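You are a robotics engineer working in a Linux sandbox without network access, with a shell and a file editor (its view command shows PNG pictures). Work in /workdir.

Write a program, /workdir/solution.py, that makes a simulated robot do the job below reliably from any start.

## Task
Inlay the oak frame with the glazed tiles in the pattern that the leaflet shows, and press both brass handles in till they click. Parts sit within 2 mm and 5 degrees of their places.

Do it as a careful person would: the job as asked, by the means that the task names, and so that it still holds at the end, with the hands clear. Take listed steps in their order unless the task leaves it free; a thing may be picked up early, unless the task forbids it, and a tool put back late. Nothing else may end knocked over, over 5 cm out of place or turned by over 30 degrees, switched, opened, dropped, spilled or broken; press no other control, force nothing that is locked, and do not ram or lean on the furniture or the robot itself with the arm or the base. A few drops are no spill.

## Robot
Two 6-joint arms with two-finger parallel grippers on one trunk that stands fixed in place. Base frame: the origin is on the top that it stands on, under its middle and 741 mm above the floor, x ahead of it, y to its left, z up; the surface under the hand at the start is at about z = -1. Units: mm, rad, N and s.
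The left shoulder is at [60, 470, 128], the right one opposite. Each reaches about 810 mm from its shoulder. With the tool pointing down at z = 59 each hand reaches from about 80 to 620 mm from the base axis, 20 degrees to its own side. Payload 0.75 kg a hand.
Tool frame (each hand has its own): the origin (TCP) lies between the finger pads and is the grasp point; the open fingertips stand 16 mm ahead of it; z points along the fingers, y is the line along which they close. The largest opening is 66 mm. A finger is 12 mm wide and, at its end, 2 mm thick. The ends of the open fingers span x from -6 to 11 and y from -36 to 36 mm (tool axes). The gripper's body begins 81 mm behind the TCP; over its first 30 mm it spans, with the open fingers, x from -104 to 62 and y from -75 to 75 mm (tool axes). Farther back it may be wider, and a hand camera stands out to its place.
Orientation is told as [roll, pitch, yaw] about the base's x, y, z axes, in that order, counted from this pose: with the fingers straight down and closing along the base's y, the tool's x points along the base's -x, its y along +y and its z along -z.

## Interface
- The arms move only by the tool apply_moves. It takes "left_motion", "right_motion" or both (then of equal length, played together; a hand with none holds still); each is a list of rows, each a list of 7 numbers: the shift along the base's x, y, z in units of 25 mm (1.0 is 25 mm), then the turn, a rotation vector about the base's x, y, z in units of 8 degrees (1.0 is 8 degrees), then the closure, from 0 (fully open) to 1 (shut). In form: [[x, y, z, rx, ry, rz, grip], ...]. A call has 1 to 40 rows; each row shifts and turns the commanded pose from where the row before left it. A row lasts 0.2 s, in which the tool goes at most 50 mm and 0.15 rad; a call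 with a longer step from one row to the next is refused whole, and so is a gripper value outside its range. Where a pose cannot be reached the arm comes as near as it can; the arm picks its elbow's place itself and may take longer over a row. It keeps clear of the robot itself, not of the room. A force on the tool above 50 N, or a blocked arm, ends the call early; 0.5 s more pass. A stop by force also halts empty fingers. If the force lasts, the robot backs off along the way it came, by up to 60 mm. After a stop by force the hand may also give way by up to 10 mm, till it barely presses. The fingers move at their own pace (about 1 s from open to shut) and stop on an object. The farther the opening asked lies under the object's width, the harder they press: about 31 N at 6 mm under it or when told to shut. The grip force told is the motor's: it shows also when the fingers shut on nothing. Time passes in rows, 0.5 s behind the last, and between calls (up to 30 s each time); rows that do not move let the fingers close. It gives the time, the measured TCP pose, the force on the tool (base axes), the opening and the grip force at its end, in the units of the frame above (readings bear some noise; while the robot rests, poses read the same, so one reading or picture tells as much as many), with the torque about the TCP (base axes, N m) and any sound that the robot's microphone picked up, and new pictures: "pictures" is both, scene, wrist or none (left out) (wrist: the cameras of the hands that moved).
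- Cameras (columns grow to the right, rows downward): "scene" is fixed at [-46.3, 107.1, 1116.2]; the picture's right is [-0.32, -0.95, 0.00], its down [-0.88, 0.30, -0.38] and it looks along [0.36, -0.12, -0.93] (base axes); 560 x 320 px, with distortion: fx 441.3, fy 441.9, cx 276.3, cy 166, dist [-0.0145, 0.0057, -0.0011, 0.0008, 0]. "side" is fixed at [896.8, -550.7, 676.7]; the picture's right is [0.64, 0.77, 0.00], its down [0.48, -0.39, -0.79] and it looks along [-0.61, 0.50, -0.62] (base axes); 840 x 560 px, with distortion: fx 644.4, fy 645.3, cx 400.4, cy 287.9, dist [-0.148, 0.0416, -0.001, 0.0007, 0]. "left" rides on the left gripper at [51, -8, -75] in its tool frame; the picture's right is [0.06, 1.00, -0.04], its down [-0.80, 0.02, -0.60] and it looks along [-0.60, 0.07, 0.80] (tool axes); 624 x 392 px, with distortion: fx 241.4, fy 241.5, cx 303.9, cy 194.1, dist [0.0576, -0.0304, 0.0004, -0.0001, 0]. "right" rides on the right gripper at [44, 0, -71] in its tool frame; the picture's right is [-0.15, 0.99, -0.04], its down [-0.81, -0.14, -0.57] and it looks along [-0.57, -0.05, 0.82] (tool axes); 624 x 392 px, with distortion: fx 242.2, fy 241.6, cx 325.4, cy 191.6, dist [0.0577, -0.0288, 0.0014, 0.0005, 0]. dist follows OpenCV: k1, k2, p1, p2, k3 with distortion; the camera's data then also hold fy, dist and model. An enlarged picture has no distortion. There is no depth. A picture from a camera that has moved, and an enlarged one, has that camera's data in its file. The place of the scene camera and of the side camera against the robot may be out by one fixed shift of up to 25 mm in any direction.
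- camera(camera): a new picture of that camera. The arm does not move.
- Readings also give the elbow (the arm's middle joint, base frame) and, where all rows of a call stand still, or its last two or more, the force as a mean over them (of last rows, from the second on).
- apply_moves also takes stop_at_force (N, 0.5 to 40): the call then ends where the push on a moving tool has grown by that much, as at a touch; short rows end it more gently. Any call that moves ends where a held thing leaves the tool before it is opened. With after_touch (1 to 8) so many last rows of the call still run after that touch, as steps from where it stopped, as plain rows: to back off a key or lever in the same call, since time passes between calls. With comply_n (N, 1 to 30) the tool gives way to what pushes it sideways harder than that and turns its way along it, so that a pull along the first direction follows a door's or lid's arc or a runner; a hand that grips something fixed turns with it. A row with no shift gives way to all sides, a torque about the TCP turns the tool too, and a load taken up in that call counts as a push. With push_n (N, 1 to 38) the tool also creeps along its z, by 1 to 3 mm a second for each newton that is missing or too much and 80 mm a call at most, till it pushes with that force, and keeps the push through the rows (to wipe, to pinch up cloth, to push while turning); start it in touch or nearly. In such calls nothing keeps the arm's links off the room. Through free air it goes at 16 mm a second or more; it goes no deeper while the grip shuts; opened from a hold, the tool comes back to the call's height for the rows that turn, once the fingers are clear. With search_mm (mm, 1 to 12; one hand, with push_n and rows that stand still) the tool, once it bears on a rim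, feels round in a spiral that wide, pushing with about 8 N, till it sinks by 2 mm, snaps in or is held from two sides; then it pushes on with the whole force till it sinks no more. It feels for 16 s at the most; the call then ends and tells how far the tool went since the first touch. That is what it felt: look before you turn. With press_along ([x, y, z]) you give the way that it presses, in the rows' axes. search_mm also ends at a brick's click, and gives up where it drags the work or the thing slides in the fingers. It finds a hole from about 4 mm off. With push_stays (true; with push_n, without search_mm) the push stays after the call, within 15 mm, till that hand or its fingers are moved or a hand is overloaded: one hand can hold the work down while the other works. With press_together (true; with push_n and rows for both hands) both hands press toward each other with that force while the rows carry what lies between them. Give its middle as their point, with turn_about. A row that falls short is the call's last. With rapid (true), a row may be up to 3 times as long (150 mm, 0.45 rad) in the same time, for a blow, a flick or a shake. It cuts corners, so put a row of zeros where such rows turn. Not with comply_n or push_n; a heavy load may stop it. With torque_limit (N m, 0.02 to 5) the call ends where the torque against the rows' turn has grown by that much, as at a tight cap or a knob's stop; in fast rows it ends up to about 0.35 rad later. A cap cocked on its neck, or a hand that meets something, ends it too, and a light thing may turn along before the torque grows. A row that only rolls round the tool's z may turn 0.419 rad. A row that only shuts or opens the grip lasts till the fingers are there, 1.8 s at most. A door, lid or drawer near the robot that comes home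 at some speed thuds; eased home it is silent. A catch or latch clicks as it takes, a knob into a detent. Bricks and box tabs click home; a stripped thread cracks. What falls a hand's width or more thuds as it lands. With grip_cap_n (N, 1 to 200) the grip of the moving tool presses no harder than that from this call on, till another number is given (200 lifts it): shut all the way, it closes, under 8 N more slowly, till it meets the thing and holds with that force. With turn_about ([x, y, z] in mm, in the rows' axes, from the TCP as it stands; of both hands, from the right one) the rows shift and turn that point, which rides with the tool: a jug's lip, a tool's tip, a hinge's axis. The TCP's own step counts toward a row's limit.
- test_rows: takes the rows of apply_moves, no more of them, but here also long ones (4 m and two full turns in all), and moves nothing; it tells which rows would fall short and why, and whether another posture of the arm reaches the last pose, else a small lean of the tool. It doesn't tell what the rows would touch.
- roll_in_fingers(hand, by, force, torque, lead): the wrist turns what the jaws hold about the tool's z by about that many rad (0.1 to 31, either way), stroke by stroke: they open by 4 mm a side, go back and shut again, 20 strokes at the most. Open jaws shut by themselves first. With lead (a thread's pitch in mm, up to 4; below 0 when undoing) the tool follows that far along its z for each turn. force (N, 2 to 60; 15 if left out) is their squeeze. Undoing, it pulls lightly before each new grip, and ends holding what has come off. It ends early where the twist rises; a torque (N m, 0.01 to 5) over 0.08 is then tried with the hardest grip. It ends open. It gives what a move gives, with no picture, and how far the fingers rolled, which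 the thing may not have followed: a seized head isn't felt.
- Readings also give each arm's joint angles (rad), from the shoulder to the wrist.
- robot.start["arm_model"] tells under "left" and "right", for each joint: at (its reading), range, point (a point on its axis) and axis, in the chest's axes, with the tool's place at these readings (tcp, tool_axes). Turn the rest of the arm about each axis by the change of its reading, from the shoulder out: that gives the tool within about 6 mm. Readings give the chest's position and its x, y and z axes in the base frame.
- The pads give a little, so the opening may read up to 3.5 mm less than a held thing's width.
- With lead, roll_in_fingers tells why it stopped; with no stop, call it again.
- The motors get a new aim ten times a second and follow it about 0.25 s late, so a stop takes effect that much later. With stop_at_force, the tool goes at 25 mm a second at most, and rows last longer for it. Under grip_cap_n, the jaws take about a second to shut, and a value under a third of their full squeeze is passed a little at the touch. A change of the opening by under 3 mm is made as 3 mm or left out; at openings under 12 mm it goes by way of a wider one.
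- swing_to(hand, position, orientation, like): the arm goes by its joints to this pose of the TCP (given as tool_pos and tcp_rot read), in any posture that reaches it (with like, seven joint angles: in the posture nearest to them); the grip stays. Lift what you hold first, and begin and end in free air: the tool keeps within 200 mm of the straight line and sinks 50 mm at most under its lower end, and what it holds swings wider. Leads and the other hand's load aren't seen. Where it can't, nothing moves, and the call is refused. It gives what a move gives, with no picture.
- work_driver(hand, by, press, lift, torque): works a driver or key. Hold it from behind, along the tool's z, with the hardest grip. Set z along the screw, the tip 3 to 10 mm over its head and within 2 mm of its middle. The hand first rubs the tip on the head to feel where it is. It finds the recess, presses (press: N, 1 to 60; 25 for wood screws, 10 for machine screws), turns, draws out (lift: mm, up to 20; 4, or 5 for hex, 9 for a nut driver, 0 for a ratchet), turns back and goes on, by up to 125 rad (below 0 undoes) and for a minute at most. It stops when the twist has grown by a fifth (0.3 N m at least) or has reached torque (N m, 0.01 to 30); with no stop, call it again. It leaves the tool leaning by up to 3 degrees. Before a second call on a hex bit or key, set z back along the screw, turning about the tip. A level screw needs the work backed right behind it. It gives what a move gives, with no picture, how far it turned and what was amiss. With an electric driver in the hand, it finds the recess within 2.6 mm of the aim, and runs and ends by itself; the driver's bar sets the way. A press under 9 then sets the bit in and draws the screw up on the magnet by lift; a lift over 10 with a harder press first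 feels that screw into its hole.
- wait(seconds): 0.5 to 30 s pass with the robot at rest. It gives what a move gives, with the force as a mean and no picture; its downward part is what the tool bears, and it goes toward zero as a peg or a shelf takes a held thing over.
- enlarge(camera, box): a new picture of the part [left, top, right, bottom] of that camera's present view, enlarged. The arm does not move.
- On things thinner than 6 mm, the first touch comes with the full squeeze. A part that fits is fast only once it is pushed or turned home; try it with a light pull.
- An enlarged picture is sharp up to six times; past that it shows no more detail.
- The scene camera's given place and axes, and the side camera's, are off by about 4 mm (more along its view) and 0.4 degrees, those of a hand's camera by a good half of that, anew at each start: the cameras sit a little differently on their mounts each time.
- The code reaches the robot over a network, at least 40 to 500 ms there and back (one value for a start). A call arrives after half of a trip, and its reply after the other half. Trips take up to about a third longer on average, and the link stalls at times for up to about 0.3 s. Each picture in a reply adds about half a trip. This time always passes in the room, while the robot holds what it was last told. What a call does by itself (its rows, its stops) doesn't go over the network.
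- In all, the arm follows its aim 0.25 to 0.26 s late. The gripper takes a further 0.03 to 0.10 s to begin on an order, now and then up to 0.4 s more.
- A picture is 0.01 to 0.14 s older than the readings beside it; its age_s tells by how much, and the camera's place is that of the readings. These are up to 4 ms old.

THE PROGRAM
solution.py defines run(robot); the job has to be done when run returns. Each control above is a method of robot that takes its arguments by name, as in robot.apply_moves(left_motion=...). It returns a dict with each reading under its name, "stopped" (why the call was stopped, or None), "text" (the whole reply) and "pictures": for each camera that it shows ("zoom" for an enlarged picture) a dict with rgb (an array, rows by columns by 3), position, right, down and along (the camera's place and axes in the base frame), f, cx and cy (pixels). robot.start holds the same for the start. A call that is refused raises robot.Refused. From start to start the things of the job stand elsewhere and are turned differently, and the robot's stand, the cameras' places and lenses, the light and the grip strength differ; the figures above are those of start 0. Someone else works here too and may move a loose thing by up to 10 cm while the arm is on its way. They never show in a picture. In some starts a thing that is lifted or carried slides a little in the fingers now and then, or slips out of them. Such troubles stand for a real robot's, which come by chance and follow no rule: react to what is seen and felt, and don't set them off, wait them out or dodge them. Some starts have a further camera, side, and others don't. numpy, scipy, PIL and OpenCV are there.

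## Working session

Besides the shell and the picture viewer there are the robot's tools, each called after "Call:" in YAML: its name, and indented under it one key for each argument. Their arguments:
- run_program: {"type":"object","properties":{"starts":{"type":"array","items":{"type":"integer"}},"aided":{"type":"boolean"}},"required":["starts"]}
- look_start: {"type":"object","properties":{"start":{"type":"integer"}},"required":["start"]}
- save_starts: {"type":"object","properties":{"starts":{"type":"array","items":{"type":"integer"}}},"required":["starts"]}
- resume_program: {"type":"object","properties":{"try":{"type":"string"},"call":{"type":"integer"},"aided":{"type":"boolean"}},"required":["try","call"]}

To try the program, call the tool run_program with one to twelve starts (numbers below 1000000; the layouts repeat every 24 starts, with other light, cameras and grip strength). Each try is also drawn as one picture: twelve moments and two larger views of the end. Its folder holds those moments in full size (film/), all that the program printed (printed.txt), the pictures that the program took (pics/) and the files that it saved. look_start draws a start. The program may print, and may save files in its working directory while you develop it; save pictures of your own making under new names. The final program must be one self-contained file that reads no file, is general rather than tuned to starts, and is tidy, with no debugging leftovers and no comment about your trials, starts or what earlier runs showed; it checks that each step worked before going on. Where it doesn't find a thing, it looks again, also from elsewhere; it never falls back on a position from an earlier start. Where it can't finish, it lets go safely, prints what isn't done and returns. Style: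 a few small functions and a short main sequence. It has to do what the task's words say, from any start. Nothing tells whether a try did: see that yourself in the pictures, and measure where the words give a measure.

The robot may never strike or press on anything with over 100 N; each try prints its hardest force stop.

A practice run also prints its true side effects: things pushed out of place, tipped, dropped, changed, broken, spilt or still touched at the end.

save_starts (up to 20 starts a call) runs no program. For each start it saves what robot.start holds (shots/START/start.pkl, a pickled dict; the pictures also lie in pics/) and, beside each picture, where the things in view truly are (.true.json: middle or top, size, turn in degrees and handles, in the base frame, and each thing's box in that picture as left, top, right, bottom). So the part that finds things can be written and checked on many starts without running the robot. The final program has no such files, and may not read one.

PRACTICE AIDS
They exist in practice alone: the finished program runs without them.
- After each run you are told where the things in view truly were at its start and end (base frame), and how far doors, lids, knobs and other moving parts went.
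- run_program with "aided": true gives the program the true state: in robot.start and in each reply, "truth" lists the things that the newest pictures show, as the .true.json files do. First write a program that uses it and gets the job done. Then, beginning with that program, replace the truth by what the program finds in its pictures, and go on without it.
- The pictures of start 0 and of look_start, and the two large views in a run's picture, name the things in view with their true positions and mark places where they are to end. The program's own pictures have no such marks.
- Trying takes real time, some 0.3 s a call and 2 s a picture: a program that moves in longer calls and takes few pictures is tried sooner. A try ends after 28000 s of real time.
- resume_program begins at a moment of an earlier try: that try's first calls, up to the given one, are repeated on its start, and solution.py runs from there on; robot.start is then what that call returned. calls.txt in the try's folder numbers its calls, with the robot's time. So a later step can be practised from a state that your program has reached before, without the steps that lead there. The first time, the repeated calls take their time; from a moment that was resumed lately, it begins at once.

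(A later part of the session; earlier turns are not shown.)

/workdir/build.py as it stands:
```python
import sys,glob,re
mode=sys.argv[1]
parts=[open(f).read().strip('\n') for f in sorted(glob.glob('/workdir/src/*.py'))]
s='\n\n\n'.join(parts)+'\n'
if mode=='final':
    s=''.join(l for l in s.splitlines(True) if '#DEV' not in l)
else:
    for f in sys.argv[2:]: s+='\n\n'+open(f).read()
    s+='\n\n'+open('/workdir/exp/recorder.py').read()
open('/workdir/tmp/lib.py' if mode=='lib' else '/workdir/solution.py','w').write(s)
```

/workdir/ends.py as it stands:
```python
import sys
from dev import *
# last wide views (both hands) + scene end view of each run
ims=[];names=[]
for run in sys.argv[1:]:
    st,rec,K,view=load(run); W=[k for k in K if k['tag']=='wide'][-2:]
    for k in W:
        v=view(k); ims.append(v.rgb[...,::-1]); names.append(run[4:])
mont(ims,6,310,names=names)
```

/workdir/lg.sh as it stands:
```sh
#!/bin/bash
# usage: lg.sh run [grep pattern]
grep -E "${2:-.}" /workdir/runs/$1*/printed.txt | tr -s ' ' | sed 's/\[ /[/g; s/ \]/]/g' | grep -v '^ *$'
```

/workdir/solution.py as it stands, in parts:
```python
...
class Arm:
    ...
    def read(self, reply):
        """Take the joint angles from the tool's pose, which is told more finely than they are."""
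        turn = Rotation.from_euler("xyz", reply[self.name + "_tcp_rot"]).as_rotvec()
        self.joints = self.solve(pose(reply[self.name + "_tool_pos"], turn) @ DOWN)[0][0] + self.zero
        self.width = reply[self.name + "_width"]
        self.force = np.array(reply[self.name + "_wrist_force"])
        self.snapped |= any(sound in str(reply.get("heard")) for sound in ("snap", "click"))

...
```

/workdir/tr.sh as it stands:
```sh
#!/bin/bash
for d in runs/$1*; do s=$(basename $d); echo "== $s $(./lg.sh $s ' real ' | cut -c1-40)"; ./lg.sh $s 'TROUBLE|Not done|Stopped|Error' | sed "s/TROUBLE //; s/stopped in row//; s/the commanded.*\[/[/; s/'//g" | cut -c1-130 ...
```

View /workdir/tmp/a.png

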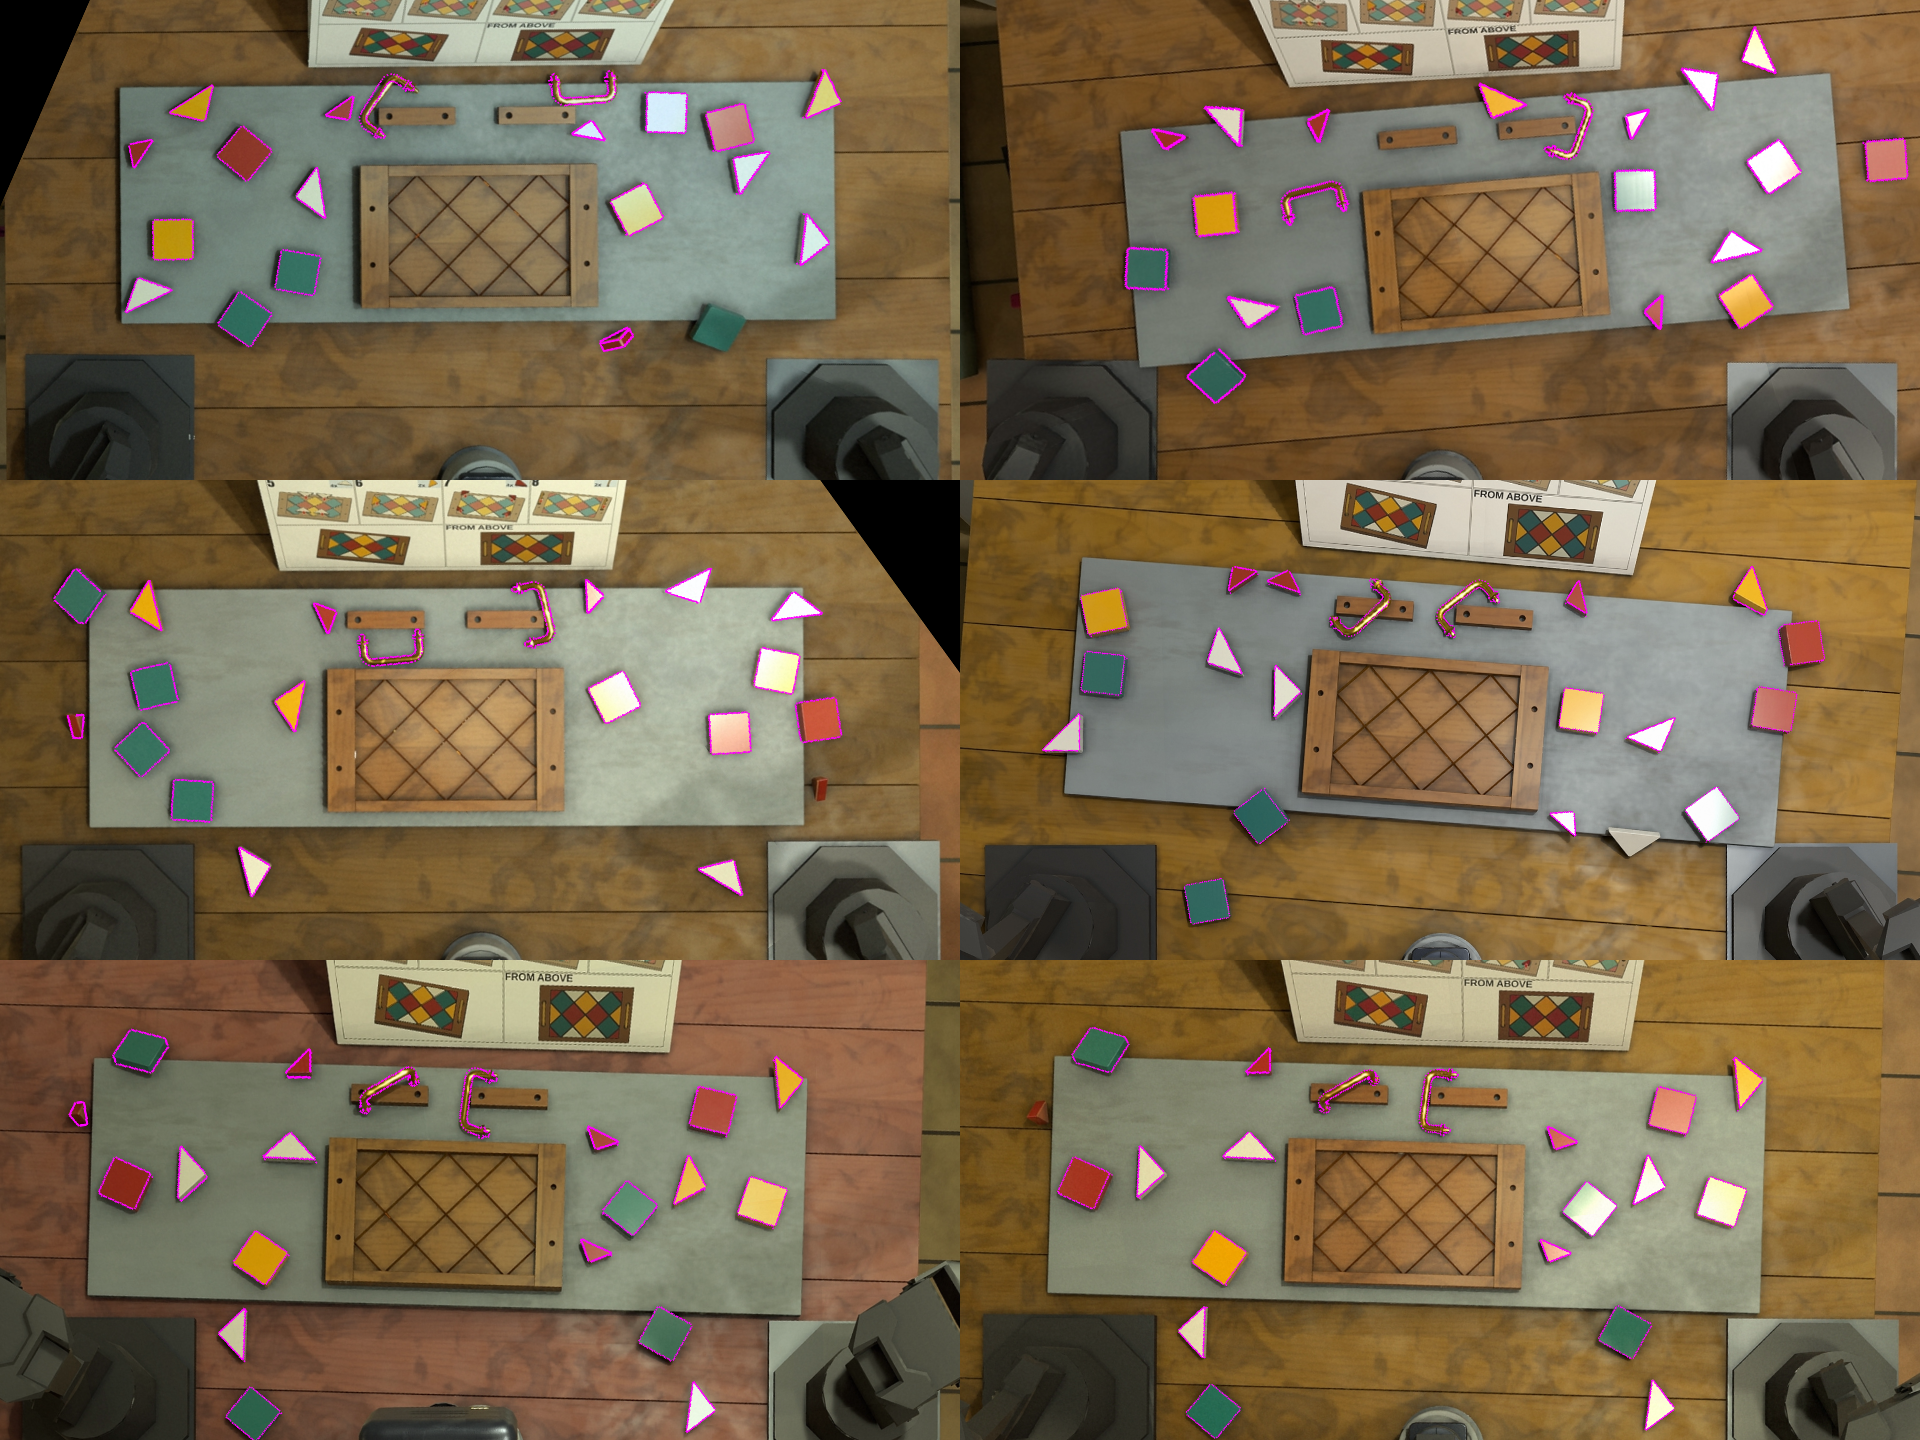

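```bash
cd /workdir && for r in 022_start102 023_start140 023_start143; do grep -m3 missing runs/$r*/printed.txt; done; ls shots | tr '\n' ' '
```

```text
[85]   missing ['square']
[92]   missing ['square']
[101]   missing ['square']
[85]   missing []
[300]   missing []
[404]   missing []
[85]   missing ['handle']
[92]   missing []
[976]   missing ['small triangle']
0 1 10 1000 1001 1002 1003 1004 1005 1006 11 12 13 14 15 16 17 18 19 2 20 21 22 23 24 25 3 36 4 44 48 5 6 7 8 9 
```

```bash
cd /workdir && python3 build.py dev && python3 -c "import ast;ast.parse(open('solution.py').read())" && df -h /workdir | tail -1
```

```text
/dev/vda        252G   11G   71G  14% /
```

Call:
run_program:
  starts: [164,156,162,163,166,152,153,148,157,145]

```text
start 164: the program ran to its end; ended at 2207 s after 1405 calls; force stops 0; side effects: none; picture: runs/024_start164/film.png
truly, at the start (base frame, mm): red square tile middle [425.0, -288.0, 10.0], turned 77.0 degrees; red square tile middle [330.0, 446.0, 10.0], turned -114.0 degrees; yellow square tile middle [312.0, -350.0, 10.0], turned 71.0 degrees; yellow square tile middle [238.0, 276.0, 10.0], turned 56.0 degrees; teal square tile middle [150.0, -230.0, 4.0], turned 63.0 degrees; teal square tile middle [46.0, 287.0, -2.0], turned 141.0 degrees; teal square tile middle [302.0, -185.0, 10.0], turned -39.0 degrees; teal square tile middle [498.0, 429.0, 8.0], turned 160.0 degrees; white large triangle tile middle [378.0, 240.0, 10.0], turned -92.0 degrees; white large triangle tile middle [344.0, 362.0, 10.0], turned 177.0 degrees; white large triangle tile middle [56.0, -278.0, -2.0], turned 172.0 degrees; white large triangle tile middle [147.0, 315.0, -2.0], turned -2.0 degrees; yellow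 large triangle tile middle [462.0, -384.0, 10.0], turned -174.0 degrees; yellow large triangle tile middle [334.0, -263.0, 10.0], turned 164.0 degrees; red small triangle tile middle [394.0, -151.0, 10.0], turned -72.0 degrees; red small triangle tile middle [426.0, 511.0, 7.0], turned -136.0 degrees
truly, at the end (base frame, mm): red square tile middle [293.0, 8.0, 20.0], turned 134.0 degrees; red square tile middle [295.0, 83.0, 20.0], turned -136.0 degrees; yellow square tile middle [332.0, 44.0, 20.0], turned 44.0 degrees; yellow square tile middle [256.0, 46.0, 20.0], turned 44.0 degrees; teal square tile middle [330.0, -32.0, 20.0], turned 43.0 degrees; teal square tile middle [258.0, 122.0, 20.0], turned -137.0 degrees; teal square tile middle [254.0, -30.0, 20.0], turned -46.0 degrees; teal square tile middle [334.0, 120.0, 20.0], turned 133.0 degrees; white large triangle tile middle [237.0, 84.0, 20.0], turned -91.0 degrees; white large triangle tile middle [353.0, 82.0, 20.0], turned 89.0 degrees; white large triangle tile middle [351.0, 5.0, 20.0], turned 88.0 degrees; white large triangle tile middle [235.0, 8.0, 20.0], turned -92.0 degrees; yellow large triangle tile middle [296.0, 140.0, 20.0], turned 178.0 degrees; yellow large triangle tile middle [292.0, -51.0, 20.0], turned -1.0 degrees; red small triangle tile middle [233.0, -51.0, 20.0], turned -1.0 degrees; red small triangle tile middle [355.0, 141.0, 20.0], turned 179.0 degrees

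start 156: the program ran to its end; ended at 1521 s after 1331 calls; force stops 0; side effects: none; picture: runs/024_start156/film.png
truly, at the start (base frame, mm): red square tile middle [305.0, -312.0, 11.0], turned 3.0 degrees; red square tile middle [322.0, -425.0, 7.0], turned 98.0 degrees; yellow square tile middle [351.0, -168.0, 11.0], turned 27.0 degrees; yellow square tile middle [383.0, -371.0, 11.0], turned -102.0 degrees; teal square tile middle [289.0, 422.0, 11.0], turned 133.0 degrees; teal square tile middle [225.0, 359.0, 11.0], turned -4.0 degrees; teal square tile middle [481.0, 501.0, 9.0], turned 49.0 degrees; teal square tile middle [368.0, 406.0, 11.0], turned 13.0 degrees; white large triangle tile middle [483.0, -268.0, 11.0], turned 116.0 degrees; white large triangle tile middle [465.0, -394.0, 11.0], turned -83.0 degrees; white large triangle tile middle [131.0, -309.0, -1.0], turned -121.0 degrees; white large triangle tile middle [137.0, 281.0, -1.0], turned -166.0 degrees; yellow large triangle tile middle [465.0, 420.0, 11.0], turned 14.0 degrees; yellow large triangle tile middle [345.0, 240.0, 11.0], turned -11.0 degrees; red small triangle tile middle [477.0, -135.0, 11.0], turned 48.0 degrees; red small triangle tile middle [321.0, 506.0, 8.0], turned 175.0 degrees
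truly, at the end (base frame, mm): red square tile middle [299.0, 4.0, 21.0], turned -45.0 degrees; red square tile middle [300.0, 81.0, 21.0], turned 135.0 degrees; yellow square tile middle [337.0, 42.0, 21.0], turned 44.0 degrees; yellow square tile middle [261.0, 43.0, 21.0], turned -45.0 degrees; teal square tile middle [337.0, -34.0, 21.0], turned 135.0 degrees; teal square tile middle [261.0, 117.0, 21.0], turned -45.0 degrees; teal square tile middle [338.0, 118.0, 21.0], turned -45.0 degrees; teal square tile middle [261.0, -33.0, 21.0], turned 45.0 degrees; white large triangle tile middle [357.0, 80.0, 21.0], turned 90.0 degrees; white large triangle tile middle [241.0, 4.0, 21.0], turned -90.0 degrees; white large triangle tile middle [357.0, 4.0, 21.0], turned 91.0 degrees; white large triangle tile middle [241.0, 81.0, 21.0], turned -90.0 degrees; yellow large triangle tile middle [299.0, -54.0, 21.0], turned 0.0 degrees; yellow large triangle tile middle [299.0, 138.0, 21.0], turned -180.0 degrees; red small triangle tile middle [358.0, -55.0, 21.0], turned 91.0 degrees; red small triangle tile middle [358.0, 139.0, 21.0], turned -180.0 degrees

start 162: the program ran to its end; ended at 1467 s after 1255 calls; force stops 0; side effects: none; picture: runs/024_start162/film.png
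truly, at the start (base frame, mm): red square tile middle [393.0, -359.0, 11.0], turned 136.0 degrees; red square tile middle [225.0, -263.0, 11.0], turned 90.0 degrees; yellow square tile middle [490.0, 449.0, 7.0], turned 26.0 degrees; yellow square tile middle [255.0, 342.0, 11.0], turned -49.0 degrees; teal square tile middle [501.0, -369.0, 11.0], turned -149.0 degrees; teal square tile middle [342.0, -184.0, 11.0], turned -144.0 degrees; teal square tile middle [204.0, 234.0, 11.0], turned -29.0 degrees; teal square tile middle [334.0, 427.0, 11.0], turned -4.0 degrees; white large triangle tile middle [339.0, -302.0, 11.0], turned -40.0 degrees; white large triangle tile middle [421.0, 339.0, 11.0], turned -67.0 degrees; white large triangle tile middle [258.0, -371.0, 11.0], turned -120.0 degrees; white large triangle tile middle [340.0, 245.0, 11.0], turned 124.0 degrees; yellow large triangle tile middle [534.0, -307.0, -1.0], turned 132.0 degrees; yellow large triangle tile middle [202.0, 389.0, 11.0], turned -167.0 degrees; red small triangle tile middle [436.0, -112.0, 11.0], turned -111.0 degrees; red small triangle tile middle [380.0, 488.0, 11.0], turned -131.0 degrees
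truly, at the end (base frame, mm): red square tile middle [301.0, 6.0, 21.0], turned 137.0 degrees; red square tile middle [299.0, 82.0, 21.0], turned 47.0 degrees; yellow square tile middle [338.0, 45.0, 21.0], turned -43.0 degrees; yellow square tile middle [263.0, 43.0, 21.0], turned -44.0 degrees; teal square tile middle [265.0, -32.0, 21.0], turned -133.0 degrees; teal square tile middle [340.0, -31.0, 21.0], turned -133.0 degrees; teal square tile middle [261.0, 119.0, 21.0], turned -43.0 degrees; teal square tile middle [336.0, 121.0, 21.0], turned -43.0 degrees; white large triangle tile middle [360.0, 8.0, 21.0], turned 91.0 degrees; white large triangle tile middle [242.0, 81.0, 21.0], turned -88.0 degrees; white large triangle tile middle [244.0, 5.0, 21.0], turned -89.0 degrees; white large triangle tile middle [358.0, 84.0, 21.0], turned 91.0 degrees; yellow large triangle tile middle [303.0, -52.0, 21.0], turned 2.0 degrees; yellow large triangle tile middle [298.0, 140.0, 21.0], turned -179.0 degrees; red small triangle tile middle [245.0, -54.0, 21.0], turned 2.0 degrees; red small triangle tile middle [239.0, 140.0, 21.0], turned -89.0 degrees

start 163: the program ran to its end; ended at 3163 s after 2184 calls; force stops 1, the hardest at 50 N; side effects: none; picture: runs/024_start163/film.png
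truly, at the start (base frame, mm): red square tile middle [466.0, -467.0, 5.0], turned 57.0 degrees; red square tile middle [525.0, -254.0, -2.0], turned 87.0 degrees; yellow square tile middle [249.0, -236.0, 10.0], turned -128.0 degrees; yellow square tile middle [328.0, -184.0, 10.0], turned -47.0 degrees; teal square tile middle [373.0, 431.0, 10.0], turned 0.0 degrees; teal square tile middle [252.0, 423.0, 10.0], turned -57.0 degrees; teal square tile middle [215.0, 212.0, 10.0], turned -80.0 degrees; teal square tile middle [399.0, 299.0, 10.0], turned -106.0 degrees; white large triangle tile middle [357.0, 251.0, 10.0], turned 40.0 degrees; white large triangle tile middle [462.0, 445.0, 10.0], turned 180.0 degrees; white large triangle tile middle [72.0, -310.0, -2.0], turned -18.0 degrees; white large triangle tile middle [172.0, 361.0, -2.0], turned 17.0 degrees; yellow large triangle tile middle [352.0, -281.0, 10.0], turned -36.0 degrees; yellow large triangle tile middle [391.0, -391.0, 10.0], turned 0.0 degrees; red small triangle tile middle [461.0, -170.0, 10.0], turned -93.0 degrees; red small triangle tile middle [489.0, 380.0, 10.0], turned -143.0 degrees
truly, at the end (base frame, mm): red square tile middle [310.0, -19.0, 20.0], turned 133.0 degrees; red square tile middle [312.0, 58.0, 20.0], turned 133.0 degrees; yellow square tile middle [348.0, 17.0, 20.0], turned -137.0 degrees; yellow square tile middle [272.0, 21.0, 20.0], turned -47.0 degrees; teal square tile middle [346.0, -58.0, 20.0], turned -47.0 degrees; teal square tile middle [270.0, -55.0, 20.0], turned -48.0 degrees; teal square tile middle [276.0, 97.0, 20.0], turned -47.0 degrees; teal square tile middle [351.0, 93.0, 20.0], turned -137.0 degrees; white large triangle tile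 middle [251.0, -16.0, 20.0], turned -92.0 degrees; white large triangle tile middle [370.0, 55.0, 20.0], turned 87.0 degrees; white large triangle tile middle [368.0, -21.0, 20.0], turned 88.0 degrees; white large triangle tile middle [255.0, 60.0, 20.0], turned -92.0 degrees; yellow large triangle tile middle [314.0, 115.0, 20.0], turned 178.0 degrees; yellow large triangle tile middle [308.0, -77.0, 20.0], turned -2.0 degrees; red small triangle tile middle [248.0, -74.0, 20.0], turned -2.0 degrees; red small triangle tile middle [373.0, 114.0, 20.0], turned 178.0 degrees

start 166: the program ran to its end; ended at 1592 s after 1178 calls; force stops 0; side effects: none; picture: runs/024_start166/film.png
truly, at the start (base frame, mm): red square tile middle [518.0, -426.0, 10.0], turned -56.0 degrees; red square tile middle [332.0, -521.0, 13.0], turned 180.0 degrees; yellow square tile middle [300.0, 366.0, 16.0], turned 135.0 degrees; yellow square tile middle [243.0, -414.0, 16.0], turned 149.0 degrees; teal square tile middle [301.0, -279.0, 16.0], turned 98.0 degrees; teal square tile middle [104.0, 306.0, 4.0], turned -176.0 degrees; teal square tile middle [214.0, 136.0, 16.0], turned 22.0 degrees; teal square tile middle [306.0, 240.0, 16.0], turned -108.0 degrees; white large triangle tile middle [351.0, 161.0, 16.0], turned 36.0 degrees; white large triangle tile middle [430.0, 232.0, 16.0], turned 37.0 degrees; white large triangle tile middle [229.0, -487.0, 16.0], turned -71.0 degrees; white large triangle tile middle [214.0, 236.0, 16.0], turned -21.0 degrees; yellow large triangle tile middle [458.0, -511.0, 16.0], turned -131.0 degrees; yellow large triangle tile middle [344.0, -393.0, 16.0], turned 100.0 degrees; red small triangle tile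 middle [415.0, -299.0, 16.0], turned 84.0 degrees; red small triangle tile middle [454.0, 323.0, 16.0], turned 105.0 degrees
truly, at the end (base frame, mm): red square tile middle [294.0, -102.0, 26.0], turned -44.0 degrees; red square tile middle [291.0, -27.0, 26.0], turned -134.0 degrees; yellow square tile middle [331.0, -64.0, 26.0], turned 137.0 degrees; yellow square tile middle [254.0, -66.0, 26.0], turned 137.0 degrees; teal square tile middle [332.0, -140.0, 26.0], turned 136.0 degrees; teal square tile middle [329.0, 12.0, 26.0], turned 136.0 degrees; teal square tile middle [253.0, 10.0, 26.0], turned 46.0 degrees; teal square tile middle [257.0, -141.0, 26.0], turned 136.0 degrees; white large triangle tile middle [233.0, -28.0, 26.0], turned -89.0 degrees; white large triangle tile middle [350.0, -26.0, 26.0], turned 92.0 degrees; white large triangle tile middle [352.0, -101.0, 26.0], turned 91.0 degrees; white large triangle tile middle [235.0, -103.0, 26.0], turned -89.0 degrees; yellow large triangle tile middle [290.0, 32.0, 26.0], turned -179.0 degrees; yellow large triangle tile middle [295.0, -160.0, 26.0], turned 1.0 degrees; red small triangle tile middle [354.0, -159.0, 26.0], turned 91.0 degrees; red small triangle tile middle [349.0, 34.0, 26.0], turned -178.0 degrees

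start 152: the program ran to its end; ended at 1259 s after 1149 calls; force stops 0; side effects: none; picture: runs/024_start152/film.png
truly, at the start (base frame, mm): red square tile middle [306.0, -329.0, 11.0], turned -125.0 degrees; red square tile middle [491.0, -483.0, -1.0], turned 120.0 degrees; yellow square tile middle [239.0, 245.0, 11.0], turned 151.0 degrees; yellow square tile middle [332.0, 448.0, 11.0], turned -97.0 degrees; teal square tile middle [224.0, -242.0, 11.0], turned -53.0 degrees; teal square tile middle [190.0, 344.0, 5.0], turned 149.0 degrees; teal square tile middle [366.0, -161.0, 11.0], turned -174.0 degrees; teal square tile middle [431.0, 435.0, 11.0], turned -157.0 degrees; white large triangle tile middle [515.0, -290.0, -1.0], turned 120.0 degrees; white large triangle tile middle [516.0, 336.0, 11.0], turned -69.0 degrees; white large triangle tile middle [217.0, -343.0, 11.0], turned -129.0 degrees; white large triangle tile middle [372.0, 231.0, 11.0], turned -151.0 degrees; yellow large triangle tile middle [393.0, -369.0, 11.0], turned 64.0 degrees; yellow large triangle tile middle [253.0, 417.0, 11.0], turned -100.0 degrees; red small triangle tile middle [431.0, -158.0, 11.0], turned 124.0 degrees; red small triangle tile middle [521.0, 415.0, 11.0], turned -151.0 degrees
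truly, at the end (base frame, mm): red square tile middle [315.0, 72.0, 21.0], turned -138.0 degrees; red square tile middle [312.0, -3.0, 21.0], turned 132.0 degrees; yellow square tile middle [275.0, 37.0, 21.0], turned -138.0 degrees; yellow square tile middle [351.0, 32.0, 21.0], turned -138.0 degrees; teal square tile middle [270.0, -39.0, 21.0], turned -48.0 degrees; teal square tile middle [280.0, 112.0, 21.0], turned 131.0 degrees; teal square tile middle [348.0, -44.0, 21.0], turned -138.0 degrees; teal square tile middle [355.0, 107.0, 21.0], turned 132.0 degrees; white large triangle tile middle [369.0, -7.0, 21.0], turned 87.0 degrees; white large triangle tile middle [258.0, 76.0, 21.0], turned -93.0 degrees; white large triangle tile middle [253.0, 1.0, 21.0], turned -93.0 degrees; white large triangle tile middle [373.0, 69.0, 21.0], turned 87.0 degrees; yellow large triangle tile middle [308.0, -62.0, 21.0], turned -3.0 degrees; yellow large triangle tile middle [319.0, 130.0, 21.0], turned 177.0 degrees; red small triangle tile middle [367.0, -65.0, 21.0], turned 87.0 degrees; red small triangle tile middle [260.0, 134.0, 21.0], turned -93.0 degrees

start 153: the program ran to its end; ended at 1320 s after 1224 calls; force stops 0; side effects: none; picture: runs/024_start153/film.png
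truly, at the start (base frame, mm): red square tile middle [507.0, -428.0, 4.0], turned -45.0 degrees; red square tile middle [216.0, 459.0, 16.0], turned -133.0 degrees; yellow square tile middle [471.0, -250.0, 16.0], turned -86.0 degrees; yellow square tile middle [266.0, -334.0, 16.0], turned -164.0 degrees; teal square tile middle [307.0, -153.0, 16.0], turned -86.0 degrees; teal square tile middle [223.0, 296.0, 16.0], turned -144.0 degrees; teal square tile middle [347.0, 464.0, 16.0], turned -108.0 degrees; teal square tile middle [308.0, 365.0, 16.0], turned -1.0 degrees; white large triangle tile middle [401.0, -269.0, 16.0], turned 93.0 degrees; white large triangle tile middle [316.0, 261.0, 16.0], turned 42.0 degrees; white large triangle tile middle [119.0, -292.0, 4.0], turned -14.0 degrees; white large triangle tile middle [51.0, 334.0, 4.0], turned -24.0 degrees; yellow large triangle tile middle [345.0, -343.0, 16.0], turned 32.0 degrees; yellow large triangle tile middle [416.0, 390.0, 16.0], turned 105.0 degrees; red small triangle tile middle [405.0, -137.0, 16.0], turned 85.0 degrees; red small triangle tile middle [167.0, 251.0, 11.0], turned -87.0 degrees
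truly, at the end (base frame, mm): red square tile middle [292.0, 25.0, 26.0], turned -43.0 degrees; red square tile middle [290.0, 101.0, 26.0], turned 137.0 degrees; yellow square tile middle [254.0, 61.0, 26.0], turned -43.0 degrees; yellow square tile middle [329.0, 63.0, 26.0], turned -133.0 degrees; teal square tile middle [256.0, -15.0, 26.0], turned -133.0 degrees; teal square tile middle [251.0, 137.0, 26.0], turned -133.0 degrees; teal square tile middle [326.0, 139.0, 26.0], turned -133.0 degrees; teal square tile middle [331.0, -14.0, 26.0], turned -43.0 degrees; white large triangle tile middle [234.0, 23.0, 26.0], turned -88.0 degrees; white large triangle tile middle [348.0, 103.0, 26.0], turned 91.0 degrees; white large triangle tile middle [351.0, 26.0, 26.0], turned 92.0 degrees; white large triangle tile middle [232.0, 99.0, 26.0], turned -87.0 degrees; yellow large triangle tile middle [293.0, -34.0, 26.0], turned 2.0 degrees; yellow large triangle tile middle [288.0, 158.0, 26.0], turned -178.0 degrees; red small triangle tile middle [235.0, -37.0, 26.0], turned 1.0 degrees; red small triangle tile middle [229.0, 157.0, 26.0], turned -88.0 degrees

start 148: the program ran to its end; ended at 1744 s after 1331 calls; force stops 0; side effects: none; picture: runs/024_start148/film.png
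truly, at the start (base frame, mm): red square tile middle [370.0, -530.0, 0.0], turned 150.0 degrees; red square tile middle [536.0, -318.0, 8.0], turned 19.0 degrees; yellow square tile middle [248.0, -382.0, 12.0], turned 97.0 degrees; yellow square tile middle [346.0, -241.0, 12.0], turned -94.0 degrees; teal square tile middle [343.0, 420.0, 12.0], turned -36.0 degrees; teal square tile middle [129.0, 208.0, 0.0], turned -131.0 degrees; teal square tile middle [256.0, 164.0, 12.0], turned 22.0 degrees; teal square tile middle [454.0, 312.0, 12.0], turned -53.0 degrees; white large triangle tile middle [426.0, -406.0, 12.0], turned -112.0 degrees; white large triangle tile middle [357.0, 313.0, 12.0], turned 64.0 degrees; white large triangle tile middle [339.0, 177.0, 12.0], turned -102.0 degrees; white large triangle tile middle [241.0, 279.0, 12.0], turned 86.0 degrees; yellow large triangle tile middle [347.0, -355.0, 12.0], turned 88.0 degrees; yellow large triangle tile middle [260.0, -459.0, 12.0], turned 132.0 degrees; red small triangle tile middle [407.0, -222.0, 12.0], turned -14.0 degrees; red small triangle tile middle [457.0, 433.0, 0.0], turned 165.0 degrees
truly, at the end (base frame, mm): red square tile middle [302.0, 6.0, 22.0], turned -130.0 degrees; red square tile middle [310.0, -70.0, 22.0], turned 50.0 degrees; yellow square tile middle [343.0, -28.0, 22.0], turned 140.0 degrees; yellow square tile middle [268.0, -36.0, 22.0], turned -40.0 degrees; teal square tile middle [350.0, -105.0, 22.0], turned 139.0 degrees; teal square tile middle [337.0, 47.0, 22.0], turned -130.0 degrees; teal square tile middle [261.0, 40.0, 22.0], turned 50.0 degrees; teal square tile middle [274.0, -110.0, 22.0], turned -40.0 degrees; white large triangle tile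 middle [251.0, -75.0, 22.0], turned -85.0 degrees; white large triangle tile middle [361.0, 10.0, 22.0], turned 95.0 degrees; white large triangle tile middle [245.0, 1.0, 22.0], turned -85.0 degrees; white large triangle tile middle [367.0, -66.0, 22.0], turned 95.0 degrees; yellow large triangle tile middle [298.0, 64.0, 22.0], turned -175.0 degrees; yellow large triangle tile middle [314.0, -127.0, 22.0], turned 5.0 degrees; red small triangle tile middle [256.0, -134.0, 22.0], turned 5.0 degrees; red small triangle tile middle [239.0, 60.0, 22.0], turned -85.0 degrees

start 157: the program ran to its end; ended at 1998 s after 1307 calls; force stops 0; side effects: none; picture: runs/024_start157/film.png
truly, at the start (base frame, mm): red square tile middle [208.0, 277.0, 18.0], turned -170.0 degrees; red square tile middle [357.0, 438.0, 18.0], turned -77.0 degrees; yellow square tile middle [335.0, 536.0, 15.0], turned 18.0 degrees; yellow square tile middle [261.0, -365.0, 18.0], turned -130.0 degrees; teal square tile middle [343.0, -134.0, 18.0], turned 13.0 degrees; teal square tile middle [189.0, 363.0, 15.0], turned 19.0 degrees; teal square tile middle [375.0, -246.0, 18.0], turned -117.0 degrees; teal square tile middle [360.0, -326.0, 18.0], turned -147.0 degrees; white large triangle tile middle [496.0, -433.0, 6.0], turned -147.0 degrees; white large triangle tile middle [487.0, 384.0, 18.0], turned -125.0 degrees; white large triangle tile middle [108.0, -167.0, 6.0], turned -84.0 degrees; white large triangle tile middle [238.0, 484.0, 18.0], turned 177.0 degrees; yellow large triangle tile middle [533.0, -246.0, 9.0], turned -133.0 degrees; yellow large triangle tile middle [355.0, 271.0, 18.0], turned -83.0 degrees; red small triangle tile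 middle [403.0, -109.0, 18.0], turned 33.0 degrees; red small triangle tile middle [389.0, 370.0, 18.0], turned -161.0 degrees
truly, at the end (base frame, mm): red square tile middle [313.0, 115.0, 28.0], turned 136.0 degrees; red square tile middle [313.0, 39.0, 28.0], turned -44.0 degrees; yellow square tile middle [275.0, 76.0, 28.0], turned -45.0 degrees; yellow square tile middle [350.0, 77.0, 28.0], turned -134.0 degrees; teal square tile middle [276.0, 1.0, 28.0], turned 46.0 degrees; teal square tile middle [274.0, 151.0, 28.0], turned 46.0 degrees; teal square tile middle [352.0, 1.0, 28.0], turned -134.0 degrees; teal square tile middle [350.0, 153.0, 28.0], turned -45.0 degrees; white large triangle tile middle [256.0, 37.0, 28.0], turned -90.0 degrees; white large triangle tile middle [370.0, 115.0, 28.0], turned 91.0 degrees; white large triangle tile middle [372.0, 39.0, 28.0], turned 91.0 degrees; white large triangle tile middle [255.0, 113.0, 28.0], turned -89.0 degrees; yellow large triangle tile middle [315.0, -19.0, 28.0], turned 1.0 degrees; yellow large triangle tile middle [312.0, 172.0, 28.0], turned -179.0 degrees; red small triangle tile middle [255.0, -21.0, 28.0], turned 0.0 degrees; red small triangle tile middle [253.0, 172.0, 28.0], turned -89.0 degrees

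start 145: the program ran to its end; ended at 1415 s after 1226 calls; force stops 0; side effects: none; picture: runs/024_start145/film.png
truly, at the start (base frame, mm): red square tile middle [347.0, 411.0, 14.0], turned -57.0 degrees; red square tile middle [544.0, -459.0, 9.0], turned -15.0 degrees; yellow square tile middle [420.0, -386.0, 14.0], turned -63.0 degrees; yellow square tile middle [251.0, -332.0, 14.0], turned 98.0 degrees; teal square tile middle [382.0, -220.0, 14.0], turned -140.0 degrees; teal square tile middle [192.0, 339.0, 9.0], turned -9.0 degrees; teal square tile middle [339.0, 320.0, 14.0], turned -153.0 degrees; teal square tile middle [451.0, 399.0, 14.0], turned -133.0 degrees; white large triangle tile middle [557.0, -350.0, 2.0], turned 60.0 degrees; white large triangle tile middle [483.0, 292.0, 14.0], turned 59.0 degrees; white large triangle tile middle [154.0, -326.0, 2.0], turned -155.0 degrees; white large triangle tile middle [377.0, 192.0, 14.0], turned -38.0 degrees; yellow large triangle tile middle [455.0, -532.0, 2.0], turned -155.0 degrees; yellow large triangle tile middle [277.0, 413.0, 14.0], turned 100.0 degrees; red small triangle tile middle [441.0, -248.0, 14.0], turned -44.0 degrees; red small triangle tile middle [456.0, 304.0, 14.0], turned -64.0 degrees
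truly, at the end (base frame, mm): red square tile middle [328.0, 26.0, 24.0], turned -44.0 degrees; red square tile middle [329.0, -49.0, 24.0], turned 46.0 degrees; yellow square tile middle [368.0, -11.0, 24.0], turned -44.0 degrees; yellow square tile middle [292.0, -12.0, 24.0], turned 136.0 degrees; teal square tile middle [293.0, -88.0, 24.0], turned -134.0 degrees; teal square tile middle [290.0, 63.0, 24.0], turned 136.0 degrees; teal square tile middle [369.0, -87.0, 24.0], turned 46.0 degrees; teal square tile middle [366.0, 65.0, 24.0], turned -134.0 degrees; white large triangle tile middle [388.0, -49.0, 24.0], turned 92.0 degrees; white large triangle tile middle [386.0, 28.0, 24.0], turned 91.0 degrees; white large triangle tile middle [271.0, -51.0, 24.0], turned -89.0 degrees; white large triangle tile middle [271.0, 25.0, 24.0], turned -89.0 degrees; yellow large triangle tile middle [331.0, -108.0, 24.0], turned 1.0 degrees; yellow large triangle tile middle [327.0, 84.0, 24.0], turned -179.0 degrees; red small triangle tile middle [272.0, -109.0, 24.0], turned 1.0 degrees; red small triangle tile middle [387.0, 87.0, 24.0], turned -179.0 degrees
```

```bash
cd /workdir; ./tr.sh 024 | cut -c1-150; grep -hE "All tiles|Not done" runs/024*/printed.txt; OMP_NUM_THREADS=1 python3 ends.py $(ls runs | grep ^024)
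```

```text
== 024_start145 [1226] real 1887 cpu 160
== 024_start148 [1331] real 3006 cpu 649
[97] the right arm was stopped:  10 (right hand): the held thing left the tool; the command [insert, bring, go, follow, send]
[174] the right arm was stopped:  18 (right hand): the held thing left the tool; the command [insert, bring, go, follow, send]
[465] the square was lost from sight [pick, look_again, track]
[1164] the handle was not gripped well [pick]
== 024_start152 [1149] real 1813 cpu 184
[522] a large triangle is not where it was seen [approach, inspect]
== 024_start153 [1224] real 2009 cpu 240
[93] the square was lost from sight [pick, look_again, track]
[375] the right arm was stopped:  10 (right hand): the held thing left the tool; the command [insert, bring, go, follow, send]
[464] the left arm was stopped:  13 (left hand): the held thing left the tool; [insert, bring, go, follow, send]
== 024_start156 [1331] real 2659 cpu 486
[372] the left arm was stopped:  16 (left hand): the held thing left the tool; [insert, bring, go, follow, send]
== 024_start157 [1307] real 3967 cpu 1470
[864] a small triangle is not where it was seen [approach, inspect]
[945] a small triangle is not where it was seen [approach, inspect]
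== 024_start162 [1255] real 2025 cpu 207
[218] a square is not where it was seen [approach, inspect]
[700] the right arm was stopped:  4 (right hand): the held thing left the tool; the commande [insert, move, follow, send]
== 024_start163 [2184] real 5053 cpu 1922
[630] the right arm was stopped: out of reach [pick, move, follow, send]
[663] the right arm was stopped: out of reach [pick, move, follow, send]
[756] the right arm was stopped: out of reach [pick, move, follow, send]
[1123] the left arm was stopped:  3 (left hand): the force on the tool passed its limit at 50 [pick, move, follow, send]
[1512] a small triangle is not where it was seen [look_over, look_from, inspect]
== 024_start164 [1405] real 3850 cpu 1176
[791] the left arm was stopped:  4 (left hand): the held thing left the tool; [pick, move, follow, send]
[867] a small triangle is not where it was seen [look_over, look_from, inspect]
== 024_start166 [1178] real 2040 cpu 185
[418] a square is not where it was seen [look_over, look_from, inspect]
[1225] All tiles are laid and both handles are in.
[1330] All tiles are laid and both handles are in.
[1148] All tiles are laid and both handles are in.
[1223] All tiles are laid and both handles are in.
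[1330] All tiles are laid and both handles are in.
[1306] All tiles are laid and both handles are in.
[1254] All tiles are laid and both handles are in.
[2183] All tiles are laid and both handles are in.
[1404] All tiles are laid and both handles are in.
[1177] All tiles are laid and both handles are in.
```

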